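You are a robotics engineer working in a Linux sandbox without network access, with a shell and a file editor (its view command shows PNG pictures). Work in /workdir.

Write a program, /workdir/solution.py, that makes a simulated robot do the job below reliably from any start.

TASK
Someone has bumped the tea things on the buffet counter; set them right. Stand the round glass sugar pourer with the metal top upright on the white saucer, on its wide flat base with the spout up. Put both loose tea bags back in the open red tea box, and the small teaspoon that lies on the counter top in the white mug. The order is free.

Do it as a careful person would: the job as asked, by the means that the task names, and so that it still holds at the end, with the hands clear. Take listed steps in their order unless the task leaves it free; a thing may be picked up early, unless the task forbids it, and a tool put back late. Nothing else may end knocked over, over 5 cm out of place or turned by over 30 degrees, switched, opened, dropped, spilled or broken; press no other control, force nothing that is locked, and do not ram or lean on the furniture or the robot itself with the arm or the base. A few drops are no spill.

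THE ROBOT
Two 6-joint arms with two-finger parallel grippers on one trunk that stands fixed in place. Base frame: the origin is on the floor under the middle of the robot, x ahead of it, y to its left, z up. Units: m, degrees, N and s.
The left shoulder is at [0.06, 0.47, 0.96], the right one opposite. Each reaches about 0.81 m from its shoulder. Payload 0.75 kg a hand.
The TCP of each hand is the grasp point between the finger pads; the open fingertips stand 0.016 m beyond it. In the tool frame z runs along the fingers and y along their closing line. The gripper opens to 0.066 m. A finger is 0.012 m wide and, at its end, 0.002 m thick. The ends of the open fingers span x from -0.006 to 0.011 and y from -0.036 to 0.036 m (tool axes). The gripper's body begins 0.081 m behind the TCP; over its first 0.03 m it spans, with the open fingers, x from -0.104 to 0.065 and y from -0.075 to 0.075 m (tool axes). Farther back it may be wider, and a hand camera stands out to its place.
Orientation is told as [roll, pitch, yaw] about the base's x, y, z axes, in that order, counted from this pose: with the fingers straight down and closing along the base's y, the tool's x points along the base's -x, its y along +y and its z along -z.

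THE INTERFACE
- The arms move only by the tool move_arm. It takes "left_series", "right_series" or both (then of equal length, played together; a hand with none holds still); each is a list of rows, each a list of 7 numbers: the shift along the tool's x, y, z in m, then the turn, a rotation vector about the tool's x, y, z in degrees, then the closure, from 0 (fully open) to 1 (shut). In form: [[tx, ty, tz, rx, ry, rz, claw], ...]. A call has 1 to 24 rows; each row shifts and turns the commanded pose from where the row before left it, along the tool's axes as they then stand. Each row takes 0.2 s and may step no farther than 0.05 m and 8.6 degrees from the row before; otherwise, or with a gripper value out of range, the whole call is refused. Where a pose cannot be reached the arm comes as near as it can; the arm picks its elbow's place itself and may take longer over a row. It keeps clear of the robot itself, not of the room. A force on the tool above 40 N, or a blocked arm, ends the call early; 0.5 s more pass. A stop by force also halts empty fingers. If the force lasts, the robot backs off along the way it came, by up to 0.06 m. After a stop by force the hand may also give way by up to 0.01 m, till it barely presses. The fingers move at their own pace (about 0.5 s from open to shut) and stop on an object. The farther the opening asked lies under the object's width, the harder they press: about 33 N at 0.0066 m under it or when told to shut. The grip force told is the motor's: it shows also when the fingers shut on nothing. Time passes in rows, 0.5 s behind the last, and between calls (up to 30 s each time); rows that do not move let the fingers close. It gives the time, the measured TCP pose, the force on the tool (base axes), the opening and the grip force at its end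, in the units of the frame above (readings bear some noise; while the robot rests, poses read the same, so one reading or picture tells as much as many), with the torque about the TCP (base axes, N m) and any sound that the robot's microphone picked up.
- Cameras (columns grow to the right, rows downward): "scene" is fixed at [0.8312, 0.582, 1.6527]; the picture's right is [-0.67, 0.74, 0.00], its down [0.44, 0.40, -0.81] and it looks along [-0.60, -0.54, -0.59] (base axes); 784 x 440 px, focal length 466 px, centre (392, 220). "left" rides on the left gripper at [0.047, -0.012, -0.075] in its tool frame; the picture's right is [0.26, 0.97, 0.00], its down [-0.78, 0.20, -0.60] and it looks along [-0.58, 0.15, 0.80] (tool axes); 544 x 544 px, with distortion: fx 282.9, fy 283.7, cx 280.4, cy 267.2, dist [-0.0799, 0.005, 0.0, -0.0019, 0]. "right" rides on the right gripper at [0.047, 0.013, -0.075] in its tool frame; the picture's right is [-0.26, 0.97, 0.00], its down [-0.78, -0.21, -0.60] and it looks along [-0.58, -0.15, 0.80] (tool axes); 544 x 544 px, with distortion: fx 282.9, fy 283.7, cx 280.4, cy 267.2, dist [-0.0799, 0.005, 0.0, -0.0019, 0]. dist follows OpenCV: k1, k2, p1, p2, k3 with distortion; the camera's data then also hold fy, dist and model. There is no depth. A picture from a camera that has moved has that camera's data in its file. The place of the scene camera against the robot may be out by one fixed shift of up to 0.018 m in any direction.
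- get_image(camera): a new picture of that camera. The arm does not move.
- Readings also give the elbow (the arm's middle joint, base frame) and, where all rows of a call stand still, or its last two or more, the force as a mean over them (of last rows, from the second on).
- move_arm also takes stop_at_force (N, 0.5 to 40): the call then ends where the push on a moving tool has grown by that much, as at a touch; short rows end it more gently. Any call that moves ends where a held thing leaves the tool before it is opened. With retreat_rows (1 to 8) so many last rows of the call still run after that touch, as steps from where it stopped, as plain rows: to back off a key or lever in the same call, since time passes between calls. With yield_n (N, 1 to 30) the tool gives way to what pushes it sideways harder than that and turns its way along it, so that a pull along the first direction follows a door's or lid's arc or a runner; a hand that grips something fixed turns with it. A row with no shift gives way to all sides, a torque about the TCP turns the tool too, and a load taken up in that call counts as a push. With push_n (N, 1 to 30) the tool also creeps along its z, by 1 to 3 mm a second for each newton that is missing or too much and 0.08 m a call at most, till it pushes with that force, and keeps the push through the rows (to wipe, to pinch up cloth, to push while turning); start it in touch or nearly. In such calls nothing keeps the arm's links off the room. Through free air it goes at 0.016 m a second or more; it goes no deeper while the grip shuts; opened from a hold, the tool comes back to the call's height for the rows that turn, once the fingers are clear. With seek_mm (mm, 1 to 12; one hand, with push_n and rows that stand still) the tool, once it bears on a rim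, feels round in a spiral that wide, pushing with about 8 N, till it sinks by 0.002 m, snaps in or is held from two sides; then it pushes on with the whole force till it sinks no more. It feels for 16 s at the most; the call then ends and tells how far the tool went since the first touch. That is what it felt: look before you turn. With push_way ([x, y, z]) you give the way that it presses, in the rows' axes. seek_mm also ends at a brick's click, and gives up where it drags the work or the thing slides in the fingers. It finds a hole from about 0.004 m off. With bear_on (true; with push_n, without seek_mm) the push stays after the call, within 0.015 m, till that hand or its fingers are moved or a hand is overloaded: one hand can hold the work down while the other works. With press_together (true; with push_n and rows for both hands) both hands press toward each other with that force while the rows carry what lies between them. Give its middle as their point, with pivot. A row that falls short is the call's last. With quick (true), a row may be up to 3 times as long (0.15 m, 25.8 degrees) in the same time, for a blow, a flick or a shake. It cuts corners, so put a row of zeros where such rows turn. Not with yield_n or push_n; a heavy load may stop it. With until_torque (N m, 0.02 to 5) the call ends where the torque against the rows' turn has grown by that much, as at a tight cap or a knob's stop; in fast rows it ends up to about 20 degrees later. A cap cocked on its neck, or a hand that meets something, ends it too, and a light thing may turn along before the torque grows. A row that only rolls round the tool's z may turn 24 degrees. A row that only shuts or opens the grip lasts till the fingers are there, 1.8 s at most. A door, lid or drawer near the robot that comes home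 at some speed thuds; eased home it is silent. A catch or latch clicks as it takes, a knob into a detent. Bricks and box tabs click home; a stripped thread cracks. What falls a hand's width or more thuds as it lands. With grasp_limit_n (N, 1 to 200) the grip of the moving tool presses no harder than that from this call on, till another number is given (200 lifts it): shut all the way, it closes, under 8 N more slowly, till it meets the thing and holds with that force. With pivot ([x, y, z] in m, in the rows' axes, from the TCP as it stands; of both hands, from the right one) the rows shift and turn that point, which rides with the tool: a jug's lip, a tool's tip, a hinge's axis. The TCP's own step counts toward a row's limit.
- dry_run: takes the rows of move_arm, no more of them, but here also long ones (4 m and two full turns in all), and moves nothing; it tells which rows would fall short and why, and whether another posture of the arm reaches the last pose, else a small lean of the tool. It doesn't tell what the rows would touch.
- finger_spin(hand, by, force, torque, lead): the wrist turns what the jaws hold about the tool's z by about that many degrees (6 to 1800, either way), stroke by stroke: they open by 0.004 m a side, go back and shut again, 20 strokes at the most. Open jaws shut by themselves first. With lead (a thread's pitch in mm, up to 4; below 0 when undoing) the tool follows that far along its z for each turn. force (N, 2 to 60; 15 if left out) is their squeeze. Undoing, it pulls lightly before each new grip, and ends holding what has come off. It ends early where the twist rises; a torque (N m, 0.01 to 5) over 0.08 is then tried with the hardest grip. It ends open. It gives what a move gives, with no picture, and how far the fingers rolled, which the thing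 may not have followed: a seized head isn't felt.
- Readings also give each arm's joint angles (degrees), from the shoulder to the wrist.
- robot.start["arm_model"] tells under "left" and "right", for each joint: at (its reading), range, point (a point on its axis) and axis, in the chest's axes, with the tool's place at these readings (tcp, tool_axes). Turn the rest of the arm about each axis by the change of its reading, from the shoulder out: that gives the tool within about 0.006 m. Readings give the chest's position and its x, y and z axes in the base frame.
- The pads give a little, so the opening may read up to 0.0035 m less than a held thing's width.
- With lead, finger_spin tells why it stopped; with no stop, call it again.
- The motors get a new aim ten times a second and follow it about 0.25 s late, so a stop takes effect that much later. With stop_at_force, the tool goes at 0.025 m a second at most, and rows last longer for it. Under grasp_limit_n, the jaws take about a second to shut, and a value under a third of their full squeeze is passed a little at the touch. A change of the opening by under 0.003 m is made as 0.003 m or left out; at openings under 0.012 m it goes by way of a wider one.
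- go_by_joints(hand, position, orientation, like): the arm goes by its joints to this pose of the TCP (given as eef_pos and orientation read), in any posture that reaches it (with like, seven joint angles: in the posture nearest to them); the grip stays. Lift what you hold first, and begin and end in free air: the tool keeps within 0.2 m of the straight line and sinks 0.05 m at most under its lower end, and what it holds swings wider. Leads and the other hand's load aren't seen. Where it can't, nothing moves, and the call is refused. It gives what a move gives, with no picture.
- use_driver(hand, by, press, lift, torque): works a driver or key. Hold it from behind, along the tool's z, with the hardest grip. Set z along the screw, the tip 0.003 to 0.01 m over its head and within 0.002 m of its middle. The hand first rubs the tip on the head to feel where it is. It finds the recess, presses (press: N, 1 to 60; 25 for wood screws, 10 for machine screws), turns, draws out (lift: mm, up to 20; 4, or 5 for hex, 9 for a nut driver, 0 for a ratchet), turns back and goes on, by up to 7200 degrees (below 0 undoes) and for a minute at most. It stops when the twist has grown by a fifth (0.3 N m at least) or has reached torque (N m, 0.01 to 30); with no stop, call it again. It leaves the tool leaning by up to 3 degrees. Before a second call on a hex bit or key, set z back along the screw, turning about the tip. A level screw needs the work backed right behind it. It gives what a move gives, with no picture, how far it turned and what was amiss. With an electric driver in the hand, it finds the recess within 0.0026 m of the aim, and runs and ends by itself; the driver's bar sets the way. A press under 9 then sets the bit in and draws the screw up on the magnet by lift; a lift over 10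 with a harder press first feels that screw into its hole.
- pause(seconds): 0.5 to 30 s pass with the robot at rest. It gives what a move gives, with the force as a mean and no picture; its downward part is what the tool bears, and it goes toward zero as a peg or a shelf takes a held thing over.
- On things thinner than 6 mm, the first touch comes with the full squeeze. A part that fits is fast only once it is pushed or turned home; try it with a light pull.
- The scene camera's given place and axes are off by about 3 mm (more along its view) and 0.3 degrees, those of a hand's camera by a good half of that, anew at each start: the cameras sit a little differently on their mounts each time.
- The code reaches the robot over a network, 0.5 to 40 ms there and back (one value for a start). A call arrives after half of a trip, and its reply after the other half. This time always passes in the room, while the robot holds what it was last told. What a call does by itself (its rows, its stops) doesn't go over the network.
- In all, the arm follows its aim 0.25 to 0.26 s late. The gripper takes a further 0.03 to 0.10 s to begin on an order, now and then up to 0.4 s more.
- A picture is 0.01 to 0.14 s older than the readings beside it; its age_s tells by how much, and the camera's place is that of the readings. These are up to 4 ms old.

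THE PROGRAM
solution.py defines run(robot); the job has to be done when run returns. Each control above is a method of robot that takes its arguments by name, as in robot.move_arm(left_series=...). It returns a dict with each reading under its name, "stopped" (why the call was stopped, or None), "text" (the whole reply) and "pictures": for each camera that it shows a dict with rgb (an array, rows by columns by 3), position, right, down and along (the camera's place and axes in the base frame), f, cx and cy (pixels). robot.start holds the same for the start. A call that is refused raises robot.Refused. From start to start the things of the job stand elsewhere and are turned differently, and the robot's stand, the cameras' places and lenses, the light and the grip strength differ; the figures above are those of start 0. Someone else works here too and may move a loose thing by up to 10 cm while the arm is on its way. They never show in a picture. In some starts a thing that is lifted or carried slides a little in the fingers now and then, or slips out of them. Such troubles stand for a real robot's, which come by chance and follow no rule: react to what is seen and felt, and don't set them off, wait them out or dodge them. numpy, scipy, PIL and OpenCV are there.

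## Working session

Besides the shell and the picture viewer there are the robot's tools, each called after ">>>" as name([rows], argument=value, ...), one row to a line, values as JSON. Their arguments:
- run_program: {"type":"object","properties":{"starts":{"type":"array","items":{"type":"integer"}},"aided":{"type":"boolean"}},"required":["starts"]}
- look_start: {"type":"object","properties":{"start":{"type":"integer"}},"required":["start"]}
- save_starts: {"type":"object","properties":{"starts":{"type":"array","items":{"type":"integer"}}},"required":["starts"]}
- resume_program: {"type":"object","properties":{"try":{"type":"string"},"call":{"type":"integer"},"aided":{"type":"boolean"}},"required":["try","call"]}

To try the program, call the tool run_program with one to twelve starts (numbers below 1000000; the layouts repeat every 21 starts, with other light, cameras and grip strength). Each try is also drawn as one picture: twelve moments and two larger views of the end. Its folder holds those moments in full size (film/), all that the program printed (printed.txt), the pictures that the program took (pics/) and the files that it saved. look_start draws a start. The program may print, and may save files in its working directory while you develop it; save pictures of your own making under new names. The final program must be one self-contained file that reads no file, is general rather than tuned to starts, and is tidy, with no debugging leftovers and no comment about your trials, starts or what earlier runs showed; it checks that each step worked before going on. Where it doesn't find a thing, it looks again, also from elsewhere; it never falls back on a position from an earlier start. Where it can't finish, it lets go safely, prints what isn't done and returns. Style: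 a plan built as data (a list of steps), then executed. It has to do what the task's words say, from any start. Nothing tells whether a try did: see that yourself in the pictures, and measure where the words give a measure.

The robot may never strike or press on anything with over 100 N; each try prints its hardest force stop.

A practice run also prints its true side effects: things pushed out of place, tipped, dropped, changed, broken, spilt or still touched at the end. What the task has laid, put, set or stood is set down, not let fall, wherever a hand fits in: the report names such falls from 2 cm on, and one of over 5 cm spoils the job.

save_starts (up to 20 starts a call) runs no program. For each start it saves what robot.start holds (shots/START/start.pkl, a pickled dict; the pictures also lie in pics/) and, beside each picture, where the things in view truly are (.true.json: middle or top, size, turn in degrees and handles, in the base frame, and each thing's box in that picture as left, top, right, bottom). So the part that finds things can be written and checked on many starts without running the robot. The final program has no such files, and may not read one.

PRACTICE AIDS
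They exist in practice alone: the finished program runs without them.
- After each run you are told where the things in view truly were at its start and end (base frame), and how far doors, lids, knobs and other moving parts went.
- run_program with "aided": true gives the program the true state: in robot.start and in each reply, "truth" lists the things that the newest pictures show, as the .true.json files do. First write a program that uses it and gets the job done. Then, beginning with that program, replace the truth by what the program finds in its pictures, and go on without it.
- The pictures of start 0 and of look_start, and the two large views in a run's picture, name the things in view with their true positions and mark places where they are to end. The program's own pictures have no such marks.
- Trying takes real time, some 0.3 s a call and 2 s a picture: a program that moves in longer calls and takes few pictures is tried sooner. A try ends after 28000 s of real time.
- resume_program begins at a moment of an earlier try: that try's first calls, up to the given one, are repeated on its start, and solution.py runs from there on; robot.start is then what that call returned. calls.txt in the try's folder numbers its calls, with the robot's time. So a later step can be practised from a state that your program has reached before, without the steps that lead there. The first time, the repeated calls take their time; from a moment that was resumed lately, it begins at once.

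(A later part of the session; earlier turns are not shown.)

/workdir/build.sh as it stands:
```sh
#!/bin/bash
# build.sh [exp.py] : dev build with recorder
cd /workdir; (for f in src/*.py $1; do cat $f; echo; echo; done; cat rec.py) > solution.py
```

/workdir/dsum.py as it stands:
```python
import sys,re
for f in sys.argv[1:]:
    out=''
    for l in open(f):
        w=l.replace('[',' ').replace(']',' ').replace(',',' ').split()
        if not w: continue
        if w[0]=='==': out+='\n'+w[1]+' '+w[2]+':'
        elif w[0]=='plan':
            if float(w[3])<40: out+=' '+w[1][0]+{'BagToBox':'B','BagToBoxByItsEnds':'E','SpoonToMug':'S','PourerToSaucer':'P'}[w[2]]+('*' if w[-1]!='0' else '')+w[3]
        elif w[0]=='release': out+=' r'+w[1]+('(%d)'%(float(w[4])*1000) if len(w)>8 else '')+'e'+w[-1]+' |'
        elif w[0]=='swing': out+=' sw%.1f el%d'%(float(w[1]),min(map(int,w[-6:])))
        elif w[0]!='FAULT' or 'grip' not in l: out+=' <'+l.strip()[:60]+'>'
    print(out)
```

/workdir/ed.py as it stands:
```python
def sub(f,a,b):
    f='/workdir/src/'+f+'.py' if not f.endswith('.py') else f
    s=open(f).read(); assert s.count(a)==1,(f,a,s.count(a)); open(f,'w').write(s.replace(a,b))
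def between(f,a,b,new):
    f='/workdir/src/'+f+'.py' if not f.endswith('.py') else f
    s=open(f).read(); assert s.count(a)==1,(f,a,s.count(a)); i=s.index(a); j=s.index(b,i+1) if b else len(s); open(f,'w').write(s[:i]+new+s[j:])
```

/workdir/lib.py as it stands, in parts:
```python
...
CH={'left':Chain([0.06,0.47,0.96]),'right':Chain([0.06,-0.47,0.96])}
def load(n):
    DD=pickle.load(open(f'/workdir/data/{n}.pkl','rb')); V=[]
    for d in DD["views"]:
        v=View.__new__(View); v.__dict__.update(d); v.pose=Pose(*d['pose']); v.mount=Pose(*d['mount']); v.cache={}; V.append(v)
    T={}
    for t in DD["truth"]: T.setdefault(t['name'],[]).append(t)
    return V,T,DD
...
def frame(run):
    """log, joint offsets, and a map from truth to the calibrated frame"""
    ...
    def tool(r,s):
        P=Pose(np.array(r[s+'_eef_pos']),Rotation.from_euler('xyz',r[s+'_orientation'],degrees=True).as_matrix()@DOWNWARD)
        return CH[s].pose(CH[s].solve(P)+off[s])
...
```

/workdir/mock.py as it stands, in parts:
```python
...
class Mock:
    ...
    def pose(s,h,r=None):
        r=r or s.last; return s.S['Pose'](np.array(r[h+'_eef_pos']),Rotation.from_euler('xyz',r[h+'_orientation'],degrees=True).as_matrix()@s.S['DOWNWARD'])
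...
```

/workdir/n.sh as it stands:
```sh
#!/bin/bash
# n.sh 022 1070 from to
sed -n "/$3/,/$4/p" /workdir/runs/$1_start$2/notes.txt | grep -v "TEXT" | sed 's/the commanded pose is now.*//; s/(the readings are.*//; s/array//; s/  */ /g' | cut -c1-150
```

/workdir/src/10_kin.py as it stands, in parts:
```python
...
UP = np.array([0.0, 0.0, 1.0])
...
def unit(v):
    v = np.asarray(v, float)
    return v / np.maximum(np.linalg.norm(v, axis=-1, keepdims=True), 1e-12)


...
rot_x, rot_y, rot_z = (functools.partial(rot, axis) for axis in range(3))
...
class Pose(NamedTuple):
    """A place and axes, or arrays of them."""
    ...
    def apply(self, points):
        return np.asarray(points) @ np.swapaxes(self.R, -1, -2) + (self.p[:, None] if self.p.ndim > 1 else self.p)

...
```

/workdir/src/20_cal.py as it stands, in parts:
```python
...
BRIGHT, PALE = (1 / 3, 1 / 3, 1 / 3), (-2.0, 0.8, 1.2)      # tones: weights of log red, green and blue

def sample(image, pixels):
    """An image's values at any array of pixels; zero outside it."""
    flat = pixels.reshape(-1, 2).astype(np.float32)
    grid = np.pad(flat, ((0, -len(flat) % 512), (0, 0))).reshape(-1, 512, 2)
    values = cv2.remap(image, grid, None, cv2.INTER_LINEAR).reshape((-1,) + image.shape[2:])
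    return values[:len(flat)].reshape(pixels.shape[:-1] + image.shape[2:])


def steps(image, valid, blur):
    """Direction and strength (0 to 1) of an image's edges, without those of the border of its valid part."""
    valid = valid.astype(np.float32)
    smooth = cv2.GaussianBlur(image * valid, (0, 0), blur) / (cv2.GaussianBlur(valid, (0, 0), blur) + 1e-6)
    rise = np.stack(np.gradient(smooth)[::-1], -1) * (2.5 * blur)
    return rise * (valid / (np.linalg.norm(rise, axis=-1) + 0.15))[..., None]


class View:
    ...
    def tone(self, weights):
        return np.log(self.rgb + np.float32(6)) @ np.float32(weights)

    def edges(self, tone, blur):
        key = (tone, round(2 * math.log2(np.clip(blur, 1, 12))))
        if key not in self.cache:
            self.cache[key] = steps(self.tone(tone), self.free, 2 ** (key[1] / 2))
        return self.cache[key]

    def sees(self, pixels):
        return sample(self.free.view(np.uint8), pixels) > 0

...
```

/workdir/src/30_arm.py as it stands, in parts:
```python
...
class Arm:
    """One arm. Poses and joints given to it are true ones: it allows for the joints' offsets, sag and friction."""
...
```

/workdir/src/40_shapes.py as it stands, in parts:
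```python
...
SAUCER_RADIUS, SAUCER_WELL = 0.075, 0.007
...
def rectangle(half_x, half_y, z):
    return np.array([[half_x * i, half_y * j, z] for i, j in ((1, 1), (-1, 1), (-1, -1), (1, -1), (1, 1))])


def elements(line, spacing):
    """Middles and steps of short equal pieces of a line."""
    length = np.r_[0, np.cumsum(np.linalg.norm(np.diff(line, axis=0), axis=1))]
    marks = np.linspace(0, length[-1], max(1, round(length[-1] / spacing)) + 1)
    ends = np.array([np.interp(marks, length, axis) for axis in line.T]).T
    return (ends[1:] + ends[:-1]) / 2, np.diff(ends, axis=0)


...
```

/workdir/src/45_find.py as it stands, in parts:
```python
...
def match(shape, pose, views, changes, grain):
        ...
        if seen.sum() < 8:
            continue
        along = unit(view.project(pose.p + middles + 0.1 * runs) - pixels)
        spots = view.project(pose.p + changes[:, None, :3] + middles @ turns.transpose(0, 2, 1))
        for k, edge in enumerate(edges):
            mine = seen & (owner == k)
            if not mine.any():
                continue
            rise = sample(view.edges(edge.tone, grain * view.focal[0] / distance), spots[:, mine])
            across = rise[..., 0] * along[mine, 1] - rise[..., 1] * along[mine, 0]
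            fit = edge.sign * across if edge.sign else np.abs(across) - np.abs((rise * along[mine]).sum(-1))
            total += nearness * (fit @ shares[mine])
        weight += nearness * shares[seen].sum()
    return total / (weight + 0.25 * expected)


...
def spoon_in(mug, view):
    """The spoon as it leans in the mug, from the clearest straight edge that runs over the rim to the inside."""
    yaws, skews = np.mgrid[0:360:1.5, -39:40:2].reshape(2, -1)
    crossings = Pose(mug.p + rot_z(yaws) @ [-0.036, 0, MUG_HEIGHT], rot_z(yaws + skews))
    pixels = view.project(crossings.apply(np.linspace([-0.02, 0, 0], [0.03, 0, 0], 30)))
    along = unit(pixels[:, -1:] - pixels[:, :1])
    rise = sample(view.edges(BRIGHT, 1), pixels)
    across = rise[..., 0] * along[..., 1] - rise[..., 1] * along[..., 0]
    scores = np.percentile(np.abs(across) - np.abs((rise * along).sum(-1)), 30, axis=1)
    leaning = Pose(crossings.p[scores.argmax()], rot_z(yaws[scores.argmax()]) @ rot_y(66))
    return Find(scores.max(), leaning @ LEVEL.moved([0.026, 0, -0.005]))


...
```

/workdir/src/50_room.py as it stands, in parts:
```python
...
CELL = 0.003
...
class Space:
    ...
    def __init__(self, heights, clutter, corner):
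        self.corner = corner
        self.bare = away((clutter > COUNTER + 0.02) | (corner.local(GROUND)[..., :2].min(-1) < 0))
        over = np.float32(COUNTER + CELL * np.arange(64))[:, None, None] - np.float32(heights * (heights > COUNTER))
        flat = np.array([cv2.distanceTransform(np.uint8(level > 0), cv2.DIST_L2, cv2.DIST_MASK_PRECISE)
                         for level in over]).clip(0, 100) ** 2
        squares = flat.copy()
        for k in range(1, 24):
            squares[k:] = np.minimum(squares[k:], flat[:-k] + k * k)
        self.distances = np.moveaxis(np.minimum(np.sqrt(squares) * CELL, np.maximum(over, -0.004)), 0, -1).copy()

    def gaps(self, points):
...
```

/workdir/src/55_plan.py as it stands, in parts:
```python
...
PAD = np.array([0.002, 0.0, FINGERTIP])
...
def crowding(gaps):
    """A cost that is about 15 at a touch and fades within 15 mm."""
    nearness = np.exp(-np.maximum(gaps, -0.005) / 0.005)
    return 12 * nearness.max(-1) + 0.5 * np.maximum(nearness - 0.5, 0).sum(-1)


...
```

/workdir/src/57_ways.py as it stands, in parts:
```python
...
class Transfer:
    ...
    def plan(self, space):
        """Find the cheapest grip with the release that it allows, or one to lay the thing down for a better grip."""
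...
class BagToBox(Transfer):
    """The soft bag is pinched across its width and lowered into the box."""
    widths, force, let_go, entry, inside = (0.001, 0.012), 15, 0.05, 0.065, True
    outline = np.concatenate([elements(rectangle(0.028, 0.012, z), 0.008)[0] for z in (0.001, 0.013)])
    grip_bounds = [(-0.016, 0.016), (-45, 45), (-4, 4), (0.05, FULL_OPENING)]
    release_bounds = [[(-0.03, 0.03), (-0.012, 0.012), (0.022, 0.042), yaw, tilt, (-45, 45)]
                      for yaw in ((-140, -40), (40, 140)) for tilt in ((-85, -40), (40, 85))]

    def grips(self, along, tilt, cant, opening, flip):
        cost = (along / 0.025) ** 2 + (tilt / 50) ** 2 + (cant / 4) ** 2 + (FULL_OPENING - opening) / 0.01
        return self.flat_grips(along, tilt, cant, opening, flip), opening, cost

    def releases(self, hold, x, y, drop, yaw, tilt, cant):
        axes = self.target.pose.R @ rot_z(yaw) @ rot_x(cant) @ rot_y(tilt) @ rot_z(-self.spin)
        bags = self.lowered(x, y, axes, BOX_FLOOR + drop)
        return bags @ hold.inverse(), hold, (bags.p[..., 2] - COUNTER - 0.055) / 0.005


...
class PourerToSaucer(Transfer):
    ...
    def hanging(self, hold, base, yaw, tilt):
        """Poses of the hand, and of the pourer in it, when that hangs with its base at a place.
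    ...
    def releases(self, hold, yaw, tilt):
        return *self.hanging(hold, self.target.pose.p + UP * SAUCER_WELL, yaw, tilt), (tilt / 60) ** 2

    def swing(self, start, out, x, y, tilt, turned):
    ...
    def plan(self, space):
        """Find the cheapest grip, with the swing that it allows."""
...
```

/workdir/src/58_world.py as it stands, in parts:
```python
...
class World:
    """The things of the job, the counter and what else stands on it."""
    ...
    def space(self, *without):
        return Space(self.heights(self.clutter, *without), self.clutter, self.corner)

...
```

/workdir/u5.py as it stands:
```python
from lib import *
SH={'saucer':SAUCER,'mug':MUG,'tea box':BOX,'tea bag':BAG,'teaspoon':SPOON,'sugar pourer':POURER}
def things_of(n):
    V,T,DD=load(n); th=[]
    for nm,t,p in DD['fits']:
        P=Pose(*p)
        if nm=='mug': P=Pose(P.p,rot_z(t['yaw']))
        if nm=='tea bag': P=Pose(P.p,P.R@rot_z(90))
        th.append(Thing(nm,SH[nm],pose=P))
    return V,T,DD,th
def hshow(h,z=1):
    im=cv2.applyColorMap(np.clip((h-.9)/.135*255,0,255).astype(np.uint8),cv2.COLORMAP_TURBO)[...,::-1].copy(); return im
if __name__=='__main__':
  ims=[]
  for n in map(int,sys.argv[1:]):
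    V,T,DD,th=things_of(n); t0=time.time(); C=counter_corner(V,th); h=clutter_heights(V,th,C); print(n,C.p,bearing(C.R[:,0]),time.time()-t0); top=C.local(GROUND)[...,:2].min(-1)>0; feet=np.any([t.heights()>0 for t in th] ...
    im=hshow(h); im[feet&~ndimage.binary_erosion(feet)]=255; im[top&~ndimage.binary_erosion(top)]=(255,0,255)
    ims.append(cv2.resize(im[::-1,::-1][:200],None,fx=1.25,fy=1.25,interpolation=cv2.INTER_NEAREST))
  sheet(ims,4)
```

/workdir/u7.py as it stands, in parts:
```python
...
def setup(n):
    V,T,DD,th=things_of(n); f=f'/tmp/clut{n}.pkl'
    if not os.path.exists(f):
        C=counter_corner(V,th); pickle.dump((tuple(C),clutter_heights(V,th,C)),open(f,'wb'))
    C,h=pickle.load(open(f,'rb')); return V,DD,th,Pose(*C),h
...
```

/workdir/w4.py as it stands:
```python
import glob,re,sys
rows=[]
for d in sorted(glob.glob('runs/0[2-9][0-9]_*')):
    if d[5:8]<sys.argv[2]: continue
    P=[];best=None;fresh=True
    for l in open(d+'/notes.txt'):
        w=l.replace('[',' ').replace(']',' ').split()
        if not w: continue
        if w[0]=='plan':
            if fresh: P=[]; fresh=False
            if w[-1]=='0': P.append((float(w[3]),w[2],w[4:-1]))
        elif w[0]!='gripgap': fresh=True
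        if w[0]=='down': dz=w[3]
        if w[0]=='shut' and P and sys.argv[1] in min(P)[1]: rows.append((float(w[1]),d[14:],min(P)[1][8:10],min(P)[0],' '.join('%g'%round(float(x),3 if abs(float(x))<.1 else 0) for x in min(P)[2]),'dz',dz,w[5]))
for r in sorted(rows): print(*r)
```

```bash
cd /workdir && for s in 2101 2110 2113 2115 2119; do echo == $s; ./n.sh 023 $s "^put the first" "rss" | grep -E "TROUBLE|FAULT|STOP|MOVED|after|stands|spoon in mug|route|stalled|set true.*op 0.05|find.*\[0.0[1-9]" | cut -c1-110; done
```

```text
== 2101
 after off target [ 5. 9. -10.] tilt None call 56
 after off target [ 5. 12. -15.] tilt None call 79
 spoon in mug 0.6671
 after off target [-12. 11. 71.] tilt 68 call 108
 STOPPED call 120 stopped in row 15 (left hand): the held thing left the tool; 
 MOVED sugar pourer [60. 9. 1.] call 120
TROUBLE the left arm stopped: stopped in row 15 (left hand): the held thing left the tool; 
FAULT the left arm stopped: stopped in row 15 (left hand): the held thing left the tool; 
 set true-expected [ 5. 3. -8.] tilt 4 op 0.0533
 stands [-3.0606 4.9302 0. ] 2
 after off target [-3. 8. 65.] tilt 3 call 190
 stands [-2.5682 4.8926 0. ] 0
== 2110
 after off target [ 10. -10. -13.] tilt None call 57
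 after off target [ 10. -10. -13.] tilt None call 84
 spoon in mug 0.6038
 after off target [-5. 21. 71.] tilt 69 call 111
 set true-expected [-5. 1. -3.] tilt 7 op 0.0534
 find sugar pourer 2.08 (([0.335, 0.087, 0.974]), 0) [0.0117 0. ]
 stands [2.1598 9.432 0. ] 1
 after off target [ 2. 8. 64.] tilt 0 call 143
 stands [1.4888 7.1634 0. ] 2
== 2113
 after off target [ -3. -6. -10.] tilt None call 54
 after off target [-11. 0. -31.] tilt None call 77
 spoon in mug 0.6143
 after off target [17. 17. 73.] tilt 72 call 101
 set true-expected [ -1. -10. 2.] tilt 1 op 0.0535
 find sugar pourer 1.82 (([ 0.405, -0.028, 0.974]), 0) [0.0103 0. ]
 stands [-3.9916 -9.2688 0. ] 4
 after off target [-3. -8. 64.] tilt 0 call 126
 stands [-2.7853 -8.3888 0. ] 1
== 2115
 after off target [ 38. 8. -28.] tilt None call 55
 after off target [-37. -1. -28.] tilt None call 75
 spoon in mug 0.6471
 after off target [10. 20. 69.] tilt 64 call 101
TROUBLE something holds the hand up over the sugar pourer 114
FAULT something holds the hand up over the sugar pourer
 set true-expected [ -3. 11. -14.] tilt 1 op 0.0533
 stands [-2.3926 4.1597 0. ] 4
 after off target [-3. 8. 64.] tilt 0 call 180
 stands [-3.5519 6.0611 0. ] 0
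== 2119
 after off target [12. 18. -8.] tilt None call 56
 after off target [ -5. -9. -14.] tilt None call 81
 spoon in mug 0.5024
 after off target [ -7. -17. 67.] tilt 121 call 129
 set true-expected [-5. 8. -5.] tilt 11 op 0.0536
 stands [2.1947 6.0866 0. ] 6
 stands [3.7662 6.2992 0. ] 1
 after off target [ 4. 10. 66.] tilt 5 call 157
 stands [4.645 6.4378 0. ] 2
```

```bash
cd /workdir && python w4.py Bag 021 | awk '$1<0.0016' ; python w4.py Bag 021 | wc -l;  python w4.py Spoon 021; ./n.sh 023 2115 "^stand" "FAULT" | cut -c1-110;  ./n.sh 023 2101 "^stand" "FAULT" | cut -c1-110
```

```text
0.0 1055  13.2 0.016 38 -1 0.063 0 dz 1.3 -0.4
0.0 1067  22.9 0.016 32 -0 0.063 0 dz 1.4 -0.5
0.0 1067  26.8 0.007 19 -4 0.066 180 dz 0.4 -0.8
0.0 2102  15.8 -0.016 -36 4 0.057 180 dz 0.7 0.6
0.0 58  4.6 0.016 35 -2 0.066 0 dz 3.5 1.6
0.0 58  4.6 0.016 35 -2 0.066 0 dz 7.3 6.8
0.0 58  4.6 0.016 35 -2 0.066 0 dz 8.7 8.4
0.0011 58  3.5 -0.015 -35 1 0.065 180 dz 2.4 1.6
0.0015 58  18.6 0.016 17 4 0.05 180 dz 2.4 2.1
45
0.0 1059 ug 20.7 -0.045 -10 14 0.016 180 dz 2. 4.2
0.0 2119 ug 6.8 -0.041 12 11 0.029 180 dz 1.2 7.8
0.0012 1059 ug 38.5 -0.038 -15 4 0.03 0 dz 0.8 0.
0.0014 2119 ug 9.0 -0.037 12 14 0.03 180 dz 1.3 -0.8
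0.0016 1059 ug 24.7 -0.019 -13 14 0.016 0 dz 3.7 -0.5
0.0018 1064 ug 10.4 -0.045 18 -7 0.016 180 dz 1.1 1.6
0.002 1059 ug 38.7 -0.045 -13 10 0.016 0 dz 0.9 4.1
0.0042 1059 ug 23.2 0.012 29 4 0.03 180 dz 0.8 0.2
0.0043 56 ug 25.0 0.01 48 3 0.016 180 dz 1.1 3.6
0.006 1059 ug 19.4 -0.016 28 13 0.017 180 dz 0.6 -0.6
0.0062 1064 ug 11.2 -0.025 6 9 0.018 180 dz 1.3 0.6
0.0066 1064 ug 10.9 -0.031 13 13 0.03 180 dz 1.1 -0.9
0.0067 2101 ug 2.6 -0.031 -27 -3 0.03 0 dz 1.3 -0.2
0.0068 1058 ug 2.0 -0.029 -25 -0 0.03 0 dz 0.5 0.6
0.0068 56 ug 10.3 -0.037 13 10 0.027 180 dz 0.6 -0.7
0.0069 2115 ug 2.3 -0.03 -30 1 0.03 180 dz 0.6 0.3
0.007 1070 ug 6.4 -0.043 24 0 0.03 180 dz 2.1 0.3
0.007 1070 ug 6.6 -0.042 24 0 0.03 180 dz 0.9 -0.9
0.007 1070 ug 7.8 -0.043 26 -3 0.029 180 dz 1.9 0.2
0.007 2113 ug 2.1 -0.03 -30 0 0.03 180 dz 1.5 1.1
0.007 42 ug 4.8 -0.034 -9 11 0.03 180 dz 2.8 -0.4
0.0071 1055 ug 3.8 -0.038 -35 3 0.03 180 dz 0.9 0.4
0.0072 1064 ug 11.2 -0.045 14 4 0.017 180 dz 0.8 1.7
0.0072 2110 ug 2.9 -0.033 -30 2 0.03 0 dz 0.2 0.2
0.0073 1067 ug 4.4 -0.045 13 3 0.03 180 dz 2. 1.5
0.0075 45 ug 3.3 -0.041 -36 -1 0.03 180 dz 0.5 -0.
0.0076 58 ug 5.3 -0.039 -5 6 0.029 0 dz 0.4 -1.4
0.0078 2102 ug 6.5 -0.045 -41 1 0.016 0 dz -0.9 -0.7
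stand the sugar pourer on the saucer 102
 plan right PourerToSaucer 15.7 [ 0.043 -20.137 -39.174 0.003 46.047 0. ] 0
 plan left PourerToSaucer 19.8 [ 0.048 18.963 -43.213 0.003 44.33 180. ] 0
 gripgap 4.9 [ 48. 44. 56. -28. 44. -25.]
 find sugar pourer 2.19 (([ 0.558, -0.06 , 0.931]), 78) [0.0008 0.7331]
 confirm sugar pourer 0.5428 [0.0021 1.5128]
 down [-3.8 6.7 6. ] [-20.9 -13.6 1.9] 53
TROUBLE something holds the hand up over the sugar pourer 114
FAULT something holds the hand up over the sugar pourer
stand the sugar pourer on the saucer 151
 plan right PourerToSaucer 26.9 [ 0.043 -13.175 -46.621 0.003 -17.301 0. ] 0
 plan left PourerToSaucer 19.6 [ 0.049 30.047 -36.154 0.003 -59.602 180. ] 0
 gripgap 3.3 [-41. 45. 55. -16. 36. 78.]
 find sugar pourer 2.36 (([ 0.558, -0.06 , 0.931]), 79) [0.0001 0.4292]
 confirm sugar pourer 0.3711 [0.0014 0.162 ]
 down [-1.6 0.2 -0.7] [-17. 13.5 -0.5] 54
 shut 0.0546 6.4 [-0.3 0.1 0.6]
 swing 4.9647 [ 0.0373 -0.0393 0.0412 -59.9989 47.3597] elbow [54, 59, 51, 50, 59, 70]
 lifted true-expected [ -3. 8. -13.] tilt 1 op 0.0531
 release 1.3 [-72.722 -56.999] el 100
 viewpoint 19.3993 [-0.0146 -0.0263 0.0122 6.911 2.9482 2.9457]
 find saucer 1.79 (([0.396, 0.03 , 0.9 ]), 0) [0.0009 0. ]
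 above true-expected [ -2. 8. -14.] tilt 0 op 0.0531
 confirm saucer out of sight
 set [ 0.8 -0.6 12.7] 0.0533 [ 3.4 -2.3 12.4]
 set true-expected [ -3. 11. -14.] tilt 1 op 0.0533
 check view [-0.28 0.52 0.81] 0.23 0.9091
 find saucer 1.72 (([0.396, 0.031, 0.9 ]), 0) [0.0012 0. ]
 find sugar pourer 1.63 (([0.394, 0.035, 0.974]), 0) [0.0059 0. ]
 stands [-2.3926 4.1597 0. ] 4
 after off target [-3. 8. 64.] tilt 0 call 180
 find saucer 2.5 (([0.397, 0.031, 0.9 ]), 0) [0.0005 0. ]
 find mug 2.65 (([ 0.386, -0.16 , 0.9 ]), -100) [0.0001 0. ]
 find tea box 2.39 (([0.545, 0.161, 0.9 ]), 8) [0.0002 0.4502]
 find sugar pourer 1.73 (([0.393, 0.037, 0.974]), 0) [0.002 0. ]
 find first tea bag 0 
 find second tea bag 0 
 stands [-3.5519 6.0611 0. ] 0
rss 611 cpu 254
stand the sugar pourer on the saucer 109
 plan left PourerToSaucer 4.8 [ 0.043 7.74 -19.786 0.01 -30.367 0. ] 0
 gripgap 12.9 [ -52. 40. 56. 13. 67. -148.]
 find sugar pourer 2.71 (([ 0.462, -0.025, 0.931]), 93) [0.0017 0.5094]
 confirm sugar pourer 0.4503 [0.0007 0.5351]
 down [0.3 0.8 0.5] [-2. 0.3 5.1] 55
 shut 0.0538 7.0 [ 0.6 1.1 -1.9]
 swing 1.6534 [ 0.0145 -0.0148 0.0097 45.4612 12.2511] elbow [55, 55, 53, 53, 57, 65]
 STOPPED call 120 stopped in row 15 (left hand): the held thing left the tool; 
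 MOVED sugar pourer [60. 9. 1.] call 120
TROUBLE the left arm stopped: stopped in row 15 (left hand): the held thing left the tool; 
FAULT the left arm stopped: stopped in row 15 (left hand): the held thing left the tool; 
stand the sugar pourer on the saucer 161
 plan left PourerToSaucer 13.9 [ 0.043 6.327 -34.892 0.004 -80.837 0. ] 0
 plan right PourerToSaucer 12.3 [ 0.051 -18.045 -35.066 0.004 56.653 180. ] 0
 gripgap 7.8 [ 50. 43. 56. -8. 43. 127.]
 find sugar pourer 2.69 (([ 0.522, -0.015, 0.931]), 102) [0.0003 0.6513]
 confirm sugar pourer 0.4567 [0.0019 1.4775]
 down [-2. 1.3 0.6] [-13.2 -13. 2.3] 55
 shut 0.0546 6.4 [ 2.1 -0.7 -2.3]
 swing 2.7401 [ 0.0239 -0.0262 -0.0179 55.2154 -34.2281] elbow [56, 58, 53, 53, 62, 77]
 lifted true-expected [ 9. 5. -8.] tilt 7 op 0.0531
 release 1.0 [-67.377 52.216] el 72
 find saucer 2.68 (([0.314, 0.05 , 0.9 ]), 0) [0.0015 0. ]
 above true-expected [ 4. 6. -8.] tilt 5 op 0.0531
 confirm saucer 0.4765 [0.0004 0. ]
 set [-1.6 2.9 8.8] 0.0533 [7.1 8.2 9.9]
 set true-expected [ 5. 3. -8.] tilt 4 op 0.0533
 check view [ 0.07 -0.15 0.99] 0.23 1.0
 find saucer 1.93 (([0.313, 0.05 , 0.9 ]), 0) [0.0004 0. ]
 find sugar pourer 2.64 (([0.31 , 0.055, 0.974]), 0) [0.0059 0. ]
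 stands [-3.0606 4.9302 0. ] 2
 after off target [-3. 8. 65.] tilt 3 call 190
 find saucer 2.5 (([0.314, 0.048, 0.9 ]), 0) [0.0018 0. ]
 find mug 2.82 (([ 0.31 , -0.202, 0.9 ]), 88) [0.0001 0. ]
 find tea box 2.03 (([0.446, 0.131, 0.9 ]), 95) [0.0005 0.4689]
 find sugar pourer 1.97 (([0.311, 0.053, 0.974]), 0) [0.0021 0. ]
 find first tea bag 0 
 find second tea bag 0 
 stands [-2.5682 4.8926 0. ] 0
rss 623 cpu 232
```

```bash
cd /workdir && cat > w5.py <<'E'
from lib import *
import os
for d in sorted(glob.glob('runs/02[0-9]_*')):
    run=d[5:]
    if run[:3] not in sys.argv[1:] or not os.path.exists(d+'/log.pkl'): continue
    try: log,tool,F=frame(run)
    except Exception as e: continue
    for s in CH:
        ep=[]; before=None
        for i,(n,k,r) in enumerate(log):
            if s+'_series' not in k: continue
            t=tool(r,s); w=r[s+'_gripper_width']
            B=[(F.apply(np.array(u['centre'])),u.get('tilt')) for u in r.get('truth') or [] if u['name']=='sugar pourer']
            S=[F.apply(np.array(u['centre'])) for u in r.get('truth') or [] if u['name']=='saucer']
            if S: sau=S[0]
            if .05<w<.058 and k[s+'_series'][-1][6]==1:
                if B: ep.append((i,t,*B[0]))
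            else:
                if len(ep)>3 and B and w>.06:
                    t=ep[-1][1]; y=unit(t.R[:,1]*[1,1,0]); fw=np.cross(y,UP); fw*=np.sign(fw@t.R[:,2]); H=np.array([fw,np.cross(UP,fw),UP])
                    f=lambda e:'%3d %3d %3d t%-2d'%(*(H@(e[2]-e[1].apply(PAD))*1000),e[3])
                    print(run[9:].rjust(4),s[0],'%3d'%ep[0][0],'tilt %3d'%np.degrees(np.arctan2(-t.R[2,0],-t.R[2,2])),'| above',f(ep[-3]),'| loose',f(ep[-2]),'| set',f(ep[-1]),'| pad-saucer',(H@(t.apply(PAD)-sau)*1000).round(),'| end',(H@(B[0][0]-sau)*1000).round(),B[0][1])
                ep=[]
E
python w5.py 020 021 022 023 | sort -k5,5n
```

```text
1070 r  96 tilt -54 | above   7   0 -51 t7  | loose   7   0 -51 t7  | set   5   0 -51 t5  | pad-saucer [  4.   0. 118.] | end [11. -1. 66.] 4
2101 r 169 tilt -53 | above   0   0 -54 t5  | loose   0   0 -53 t5  | set  -1   0 -53 t4  | pad-saucer [ 10.  -1. 120.] | end [ 9. -0. 65.] 3
2102 r 362 tilt  18 | above  -4   0 -42 t1  | loose  -3  -1 -42 t1  | set  -3   0 -42 t0  | pad-saucer [  2.  -1. 106.] | end [-2. -2. 64.] 0
2113 r 108 tilt  27 | above -11   1 -38 t1  | loose -11   0 -37 t1  | set -12   0 -37 t1  | pad-saucer [  3.  -0. 102.] | end [-8.  1. 64.] 0
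1058 r 127 tilt  28 | above -12   0 -40 t14 | loose -12   0 -40 t14 | set -15   0 -36 t16 | pad-saucer [ 10.  -8. 107.] | end [-16.  -5.  67.] 7
2119 l 137 tilt  34 | above  -7   0 -43 t10 | loose  -7   1 -42 t10 | set  -8   0 -37 t11 | pad-saucer [  4.   2. 105.] | end [-11.   1.  66.] 5
2110 l 123 tilt  36 | above  -2   0 -38 t6  | loose  -3   0 -39 t6  | set  -4   0 -34 t7  | pad-saucer [  7.   1. 101.] | end [-8. -0. 64.] 0
2102 r 227 tilt  39 | above  -9   0 -42 t9  | loose  -9   0 -43 t9  | set  -9   0 -42 t10 | pad-saucer [  5.  -1. 111.] | end [-11.  -2.  66.] 4
1055 r 191 tilt  42 | above  -3   0 -56 t0  | loose  -4   0 -55 t0  | set  -5   0 -53 t0  | pad-saucer [  7.  -0. 118.] | end [ 1. -1. 64.] 0
1064 l 357 tilt  42 | above -11   0 -37 t5  | loose -11   0 -37 t5  | set -11   0 -37 t5  | pad-saucer [  9.   0. 106.] | end [-8. -1. 64.] 0
1064 l 276 tilt  45 | above  -7   0 -46 t0  | loose  -7   0 -46 t0  | set  -9   0 -42 t0  | pad-saucer [ 97. 119. 101.] | end [ 87. 120.  57.] 0
1059 r 236 tilt  46 | above  -3   0 -53 t1  | loose  -3   0 -54 t1  | set  -4   0 -53 t0  | pad-saucer [  5.   1. 118.] | end [ 0.  0. 64.] 0
1064 l 205 tilt  52 | above  -9   1 -62 t7  | loose  -9   1 -62 t7  | set -13   0 -52 t7  | pad-saucer [ 51. 148. 113.] | end [ 29. 149.  57.] 0
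1067 r 297 tilt  52 | above  -7   0 -56 t1  | loose  -7   0 -56 t1  | set  -7   0 -55 t1  | pad-saucer [  5.  -2. 120.] | end [-2. -2. 64.] 0
2115 l 160 tilt  58 | above  -8   0 -60 t0  | loose  -9   0 -59 t0  | set -10   0 -60 t1  | pad-saucer [  3.   1. 124.] | end [-9. -0. 64.] 0
```

```bash
cd /workdir && cat > e6.py <<'E'
from ed import *
between('20_cal','    def edges(self','    def sees','''    def edges(self, tone, blur, pixels):
        """Direction and strength of the edges of a tone at some pixels."""
        key = (tone, round(2 * math.log2(np.clip(blur, 1, 12))))
        if key not in self.cache:
            self.cache[key] = np.uint8(128.5 + 127 * steps(self.tone(tone), self.free, 2 ** (key[1] / 2)))
        return (sample(self.cache[key], pixels, 128) - np.float32(128)) / 127

''')
sub('20_cal','''def sample(image, pixels):
    """An image's values at any array of pixels; zero outside it."""''','''def sample(image, pixels, outside=0):
    """An image's values at any array of pixels."""''')
sub('20_cal','''    values = cv2.remap(image, grid, None, cv2.INTER_LINEAR).reshape((-1,) + image.shape[2:])
    return values[:len(flat)].reshape(pixels.shape[:-1] + image.shape[2:])''','''    values = cv2.remap(image, grid, None, cv2.INTER_LINEAR, borderValue=(outside,) * 4)
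    return values.reshape((-1,) + image.shape[2:])[:len(flat)].reshape(pixels.shape[:-1] + image.shape[2:])''')
sub('45_find','sample(view.edges(edge.tone, grain * view.focal[0] / distance), spots[:, mine])','view.edges(edge.tone, grain * view.focal[0] / distance, spots[:, mine])')
sub('45_find','sample(view.edges(BRIGHT, 1), pixels)','view.edges(BRIGHT, 1, pixels)')
sub('57_ways','''        return *self.hanging(hold, self.target.pose.p + UP * SAUCER_WELL, yaw, tilt), (tilt / 60) ** 2
''','''        """The pourer comes to stand a little toward the camera's side of the fingers, so they aim beside the middle."""
        aim = self.target.pose.p + rot_z(yaw) @ [0.0065, 0, SAUCER_WELL]
        return *self.hanging(hold, aim, yaw, tilt), (tilt / 60) ** 2
''')
sub('57_ways','''    outline = np.concatenate([elements(rectangle(0.028, 0.012, z), 0.008)[0] for z in (0.001, 0.013)])
    grip_bounds = [(-0.016, 0.016)''','''    outline = np.concatenate([elements(rectangle(0.028, 0.012, z), 0.008)[0] for z in (0.001, 0.013)]
                             + [rectangle(0.024, 0.008, -0.009)])       # its free end may droop
    grip_bounds = [(-0.0135, 0.0135)''')
sub('57_ways','(tilt / 50) ** 2 + (cant / 4) ** 2','(tilt / 50) ** 2 + (cant / 2.5) ** 2')
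E
python e6.py; ./build.sh; export OMP_NUM_THREADS=1 OPENBLAS_NUM_THREADS=1 && (ONLY=bag python dry.py 38 29 21 22 23 > /tmp/d1.txt 2>&1 & (ONLY=bag python dry.py 26 24 25 27 28) > /tmp/d2.txt 2>&1; wait); python dsum.py /tmp/d1.txt /tmp/d2.txt | sed 's/<viewpoint[^>]*>//g; s/<escape[^>]*>//g'; grep -h release /tmp/d[12].txt | sed 's/  */ /g'
```

```text
38 69s: lB27.2 lB*27.2 r25.2(42)e45 |  lB20.6  r12.1(42)e51 |  
29 62s: lB9.5 lE28.0 rB9.8 rE17.0 r7.7(42)e61 | lE20.3 r11.3(42)e54 | 
21 26s: lB5.4 r4.6(31)e73 | lB5.5 r4.8(29)e70 |
22 25s: lB5.5 r4.8(28)e95 | lB5.6 r4.9(28)e94 |
23 39s: lB18.2 lB*18.2 r7.4(23)e55 | lB8.0 r7.2(32)e56 | 

26 69s: lB15.0 rE27.1 r11.8(42)e57 |  lE37.1 r34.7(22)e54 | <TROUBLE the second tea bag needs another grip 34> <free cost 23.6416 [ 0.0046 -0.0964 35.177 ] [38. 19. 19. 24.> <free place [0.4558 0.1558 0.903 ] [0.4511 0.2522 0.903 ] [ 0> lB15.4 r12.6(42)e56 | 
24 52s: lB8.3 lE20.6 rE37.1 r7.4(41)e65 | lB8.6 lE16.4 r7.7(40)e59 |
25 48s: lB12.7 lE24.3 rB30.1 r8.2(42)e58 | lB8.0 r6.7(38)e67 |
27 76s: lB12.3 rB11.4 rE17.6  r4.8(29)e63 | lB14.1 lE31.7 rE24.8 r10.7(42)e61 |  
28 26s: lB5.3 r4.6(31)e66 | lB4.9 r4.3(29)e67 |
 release 25.2 [ 0.024 -0.01 0.042 -45.47 -84.056 29.412] el 45
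 release 12.1 [ -0.03 -0.012 0.042 139.949 84.678 -11.309] el 51
 release 7.7 [ -0.011 -0.011 0.042 -97.239 -55.917 34.449] el 61
 release 11.3 [ 0.001 -0.01 0.042 86.571 49.697 -32.261] el 54
 release 4.6 [-0.019 -0.01 0.031 85.484 72.898 -0.522] el 73
 release 4.8 [ -0.015 -0.009 0.029 -92.954 -77.347 -0.013] el 70
 release 4.8 [ 0.008 -0.007 0.028 -91.421 -77.711 -1.078] el 95
 release 4.9 [ 0.01 -0.007 0.028 -90.023 -76.816 -0.456] el 94
 release 7.4 [ -0.03 -0.004 0.023 -116.554 -84.944 -21.431] el 55
 release 7.2 [ -0.028 -0.008 0.032 -114.452 -79.627 -6.148] el 56
 release 11.8 [ 0.03 0.006 0.042 130.45 -79.187 24.38 ] el 57
 release 34.7 [ 0.03 0.005 0.022 105.671 -49.977 44.977] el 54
 release 12.6 [ 0.03 0.005 0.042 127.931 -78.015 23.407] el 56
 release 7.4 [ 0.016 0.012 0.041 86.299 -50.261 23.539] el 65
 release 7.7 [ 0.03 -0.004 0.04 -139.978 -82.714 -0.321] el 59
 release 8.2 [ 0.029 -0.004 0.042 40.137 83.866 0.355] el 58
 release 6.7 [ 0.015 0.011 0.038 88.157 -57.12 23.8 ] el 67
 release 4.8 [ 0. 0.008 0.029 72.45 -76.093 -6.287] el 63
 release 10.7 [ -0.03 -0.006 0.042 -46.367 -78.65 20.193] el 61
 release 4.6 [-0.005 -0.012 0.031 91.663 71.764 -0.449] el 66
 release 4.3 [ -0.009 -0.007 0.029 -86.928 -77.048 0.927] el 67
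```

```bash
cd /workdir && cat u7.py | head -20; cat > w6.py <<'E'
from lib import *
import lib,u7
def world(n):
    V,DD,th,C,h=u7.setup(n+100); w=World(); bags=iter(('first tea bag','second tea bag'))
    for t in th: w.things[next(bags) if t.name=='tea bag' else t.name].pose=Pose(*t.pose)
    w.corner,w.clutter=Pose(*C),h
    class R: start=pickle.load(open('/workdir/shots/0/start.pkl','rb'))
    arms={s:Arm(R,s) for s in CH}
    for k,a in arms.items(): a.offsets=np.degrees(DD['errors'][k][:6])
    return w,arms
if __name__=='__main__':
  for n in map(int,sys.argv[1:]):
    w,arms=world(n)
    for name in('first tea bag','second tea bag'):
        th=w.things[name]; sp=w.space(th); out=[]
        for strat,seeded,rec in (('best1bin',1,.85),('best1bin',0,.85),('currenttobest1bin',1,.9),('randtobest1bin',0,.9)):
            o=[]
            for seed in (0,1):
                def cheapest(cost,bounds,start=None,rounds=45):
                    if start is not None:
                        start=np.clip(start,*np.transpose(bounds)); start+=(np.mean(bounds,1)-start)*1e-6
                    r=optimize.differential_evolution(cost,bounds,x0=start if seeded else None,maxiter=rounds,popsize=12,tol=.003,seed=seed,recombination=rec,polish=False,vectorized=True,updating='deferred',strategy=strat)
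                    return r.fun,r.x
                lib.cheapest=cheapest
                o.append(round(BagToBox(arms['left'],th,w.things['tea box'],99).plan(sp).cost,1))
            out.append(o)
        print(n,name[:3],np.array(out).tolist(),flush=True)
E
export OMP_NUM_THREADS=1 OPENBLAS_NUM_THREADS=1; (python w6.py 38 27 & python w6.py 23 26; wait)
```

```text
from u5 import *
import os
class A(Arm):
    def __init__(s,side,DD): s.side=side; s.chain=CH[side]; s.offsets=np.degrees(DD['errors'][side][:6])
def setup(n):
    V,T,DD,th=things_of(n); f=f'/tmp/clut{n}.pkl'
    if not os.path.exists(f):
        C=counter_corner(V,th); pickle.dump((tuple(C),clutter_heights(V,th,C)),open(f,'wb'))
    C,h=pickle.load(open(f,'rb')); return V,DD,th,Pose(*C),h
if __name__=='__main__':
  kinds=os.environ.get('K','bsp')
  for n in map(int,sys.argv[1:]):
    V,DD,th,C,h=setup(n); by=lambda k:[t for t in th if t.name==k]; left=list(th)
    for K,cls,t,g,sides in [('b',BagToBoxByItsEnds if 'e' in kinds else BagToBox,b,by('tea box')[0],['left']) for b in by('tea bag')]+[('s',SpoonToMug,by('teaspoon')[0],by('mug')[0],['right']),('p',PourerToSaucer,by('sugar pourer')[0],by('saucer')[0],['right','left'])]:
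        left.remove(t)
        if K not in kinds: continue
        t0=time.time(); sp=Space(np.max([h]+[o.heights() for o in left],0),C); t1=time.time(); tr=cls(t,g)
        for side in sides:
            a=A(side,DD); c,x,y=tr.plan(a,sp); G,op,gc=tr.grips(*x); hold=G.inverse()@t.pose; Rl,hold,rc=tr.releases(hold,*y)
            g1=hand_gaps(sp,G,op).min(); g2=hand_gaps(sp,Rl,tr.width+tr.let_go,hold.apply(tr.outline) if tr.inside else None).min()
23 fir [[18.1, 19.1], [20.3, 17.2], [17.7, 17.8], [17.4, 17.1]]
38 fir [[26.9, 18.4], [16.8, 21.0], [28.2, 33.6], [24.4, 22.3]]
23 sec [[8.0, 8.2], [8.1, 7.9], [8.3, 8.5], [7.9, 7.8]]
38 sec [[19.6, 17.6], [18.8, 18.6], [20.1, 18.1], [19.0, 19.0]]
26 fir [[15.5, 15.1], [15.0, 15.5], [15.8, 15.5], [15.3, 15.0]]
26 sec [[62.0, 62.0], [62.0, 62.0], [62.1, 62.0], [62.1, 62.4]]
27 fir [[13.1, 12.5], [12.4, 12.9], [12.9, 12.7], [12.8, 12.8]]
27 sec [[15.0, 15.1], [14.5, 14.3], [13.9, 14.1], [13.9, 14.7]]
```

```bash
cd /workdir && cat > e7.py <<'E'
from ed import *
sub('50_room','''        self.distances = np.moveaxis(np.minimum(np.sqrt(squares) * CELL, np.maximum(over, -0.004)), 0, -1).copy()
''','''        distances = np.minimum(np.sqrt(squares) * CELL, np.maximum(over, 0.07 * over - 0.0035))
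        self.distances = np.moveaxis(distances, 0, -1).copy()
''')
sub('55_plan','np.maximum(gaps, -0.005)','np.maximum(gaps, -0.006)')
E
python e7.py; sed -i "s/,('currenttobest1bin',1,.9),('randtobest1bin',0,.9)//; s/for seed in (0,1)/for seed in (0,1,2)/; s/for name in('first tea bag','second tea bag')/for name in(('first tea bag',) if n in (38,23) else ('teaspoon',))/; s/o.append(round(BagToBox(arms\['left'\],th,w.things\['tea box'\],99)/o.append(round((BagToBox(arms['left'],th,w.things['tea box'],99) if 'bag' in name else SpoonToMug(arms['right'],th,w.things['mug'],99))/" w6.py;  export OMP_NUM_THREADS=1 OPENBLAS_NUM_THREADS=1; (python w6.py 38 30 41 & python w6.py 23 35 40; wait)
```

```text
38 fir [[28.9, 17.0, 17.8], [20.0, 18.3, 21.5]]
23 fir [[19.1, 16.7, 19.1], [19.8, 17.8, 17.6]]
35 tea [[11.0, 10.6, 10.6], [10.6, 10.9, 10.6]]
30 tea [[36.3, 36.4, 36.4], [36.2, 36.4, 36.4]]
40 tea [[14.2, 14.3, 14.7], [14.1, 14.2, 14.6]]
41 tea [[22.3, 21.8, 19.4], [18.2, 17.3, 19.5]]
```

```bash
cd /workdir && cat > e8.py <<'E'
from ed import *
between('57_ways','''        for (flip, (_, grip)), bounds in''','''            plans.append((cost, (*both[:count], flip), tuple''','''        for flip, bounds in itertools.product(grips, self.release_bounds):
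            cost, both = cheapest(functools.partial(total, flip), self.grip_bounds + bounds, rounds=60)
''')
E
python e8.py; ./build.sh; export OMP_NUM_THREADS=1 OPENBLAS_NUM_THREADS=1; (python dry.py 38 > /tmp/d1.txt 2>&1 & /usr/bin/time -v python mock.py 023_start2113 42 x 2>&1 | grep -E "Maximum res|find|confirm|rss|Error" | tail -12; wait); python dsum.py /tmp/d1.txt | sed 's/<viewpoint[^>]*>//g; s/<escape[^>]*>//g'; sed -n '/^right/,/confirm/p' runs/023_start2113/notes.txt | grep -E "find|confirm"
```

```text
38 94s: lB15.0 lE37.9 r12.5(42)e53 |   lB22.2 lE39.5 lB*22.2 lE*39.5  r11.9(42)e52 |  rS4.4 r2.3(4)e76 | rP10.7 sw2.7 el52 r0.9e63 | 
  find saucer 2.82 (array([ 0.409, -0.019,  0.9  ]), 0) [0.0001 0.    ]
  find mug 2.86 (array([ 0.373, -0.243,  0.9  ]), -23) [0.0001 0.    ]
  find tea box 2.47 (array([0.537, 0.086, 0.9  ]), 173) [0.0001 0.0358]
  find sugar pourer 2.22 (array([ 0.514, -0.128,  0.931]), 81) [0.0001 0.0027]
  find first tea bag 2.67 (array([0.361, 0.143, 0.9  ]), 52) [0.0001 0.0125]
  find second tea bag 2.53 (array([0.379, 0.251, 0.9  ]), 106) [0.0001 0.5223]
  find teaspoon 1.78 (array([ 0.353, -0.151,  0.9  ]), -17) 
  find first tea bag 2.75 (array([0.36 , 0.143, 0.9  ]), 52) [0.0011 0.61  ]
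  confirm first tea bag 0.5049 [0.0016 0.3104]
```

```bash
cd /workdir && export OMP_NUM_THREADS=1 OPENBLAS_NUM_THREADS=1; python mock.py 023_start2113 42 x 2>&1 | grep -E "find|confirm|rss|Error" | tail -10
```

```text
  find second tea bag 2.54 (array([0.379, 0.251, 0.9  ]), 105) [0.0016 0.0338]
  find saucer 2.82 (array([ 0.409, -0.019,  0.9  ]), 0) [0.0001 0.    ]
  find mug 2.86 (array([ 0.373, -0.243,  0.9  ]), -23) [0.0001 0.    ]
  find tea box 2.47 (array([0.537, 0.086, 0.9  ]), 173) [0.0001 0.04  ]
  find sugar pourer 2.22 (array([ 0.514, -0.128,  0.931]), 81) [0.0001 0.0655]
  find first tea bag 2.66 (array([0.361, 0.143, 0.9  ]), 52) [0.0001 0.1375]
  find second tea bag 2.53 (array([0.379, 0.251, 0.9  ]), 105) [0.0002 0.2184]
  find teaspoon 1.78 (array([ 0.352, -0.151,  0.9  ]), -17) 
  find first tea bag 2.75 (array([0.36 , 0.143, 0.9  ]), 52) [0.0011 0.2085]
rss 402 cpu 56
```

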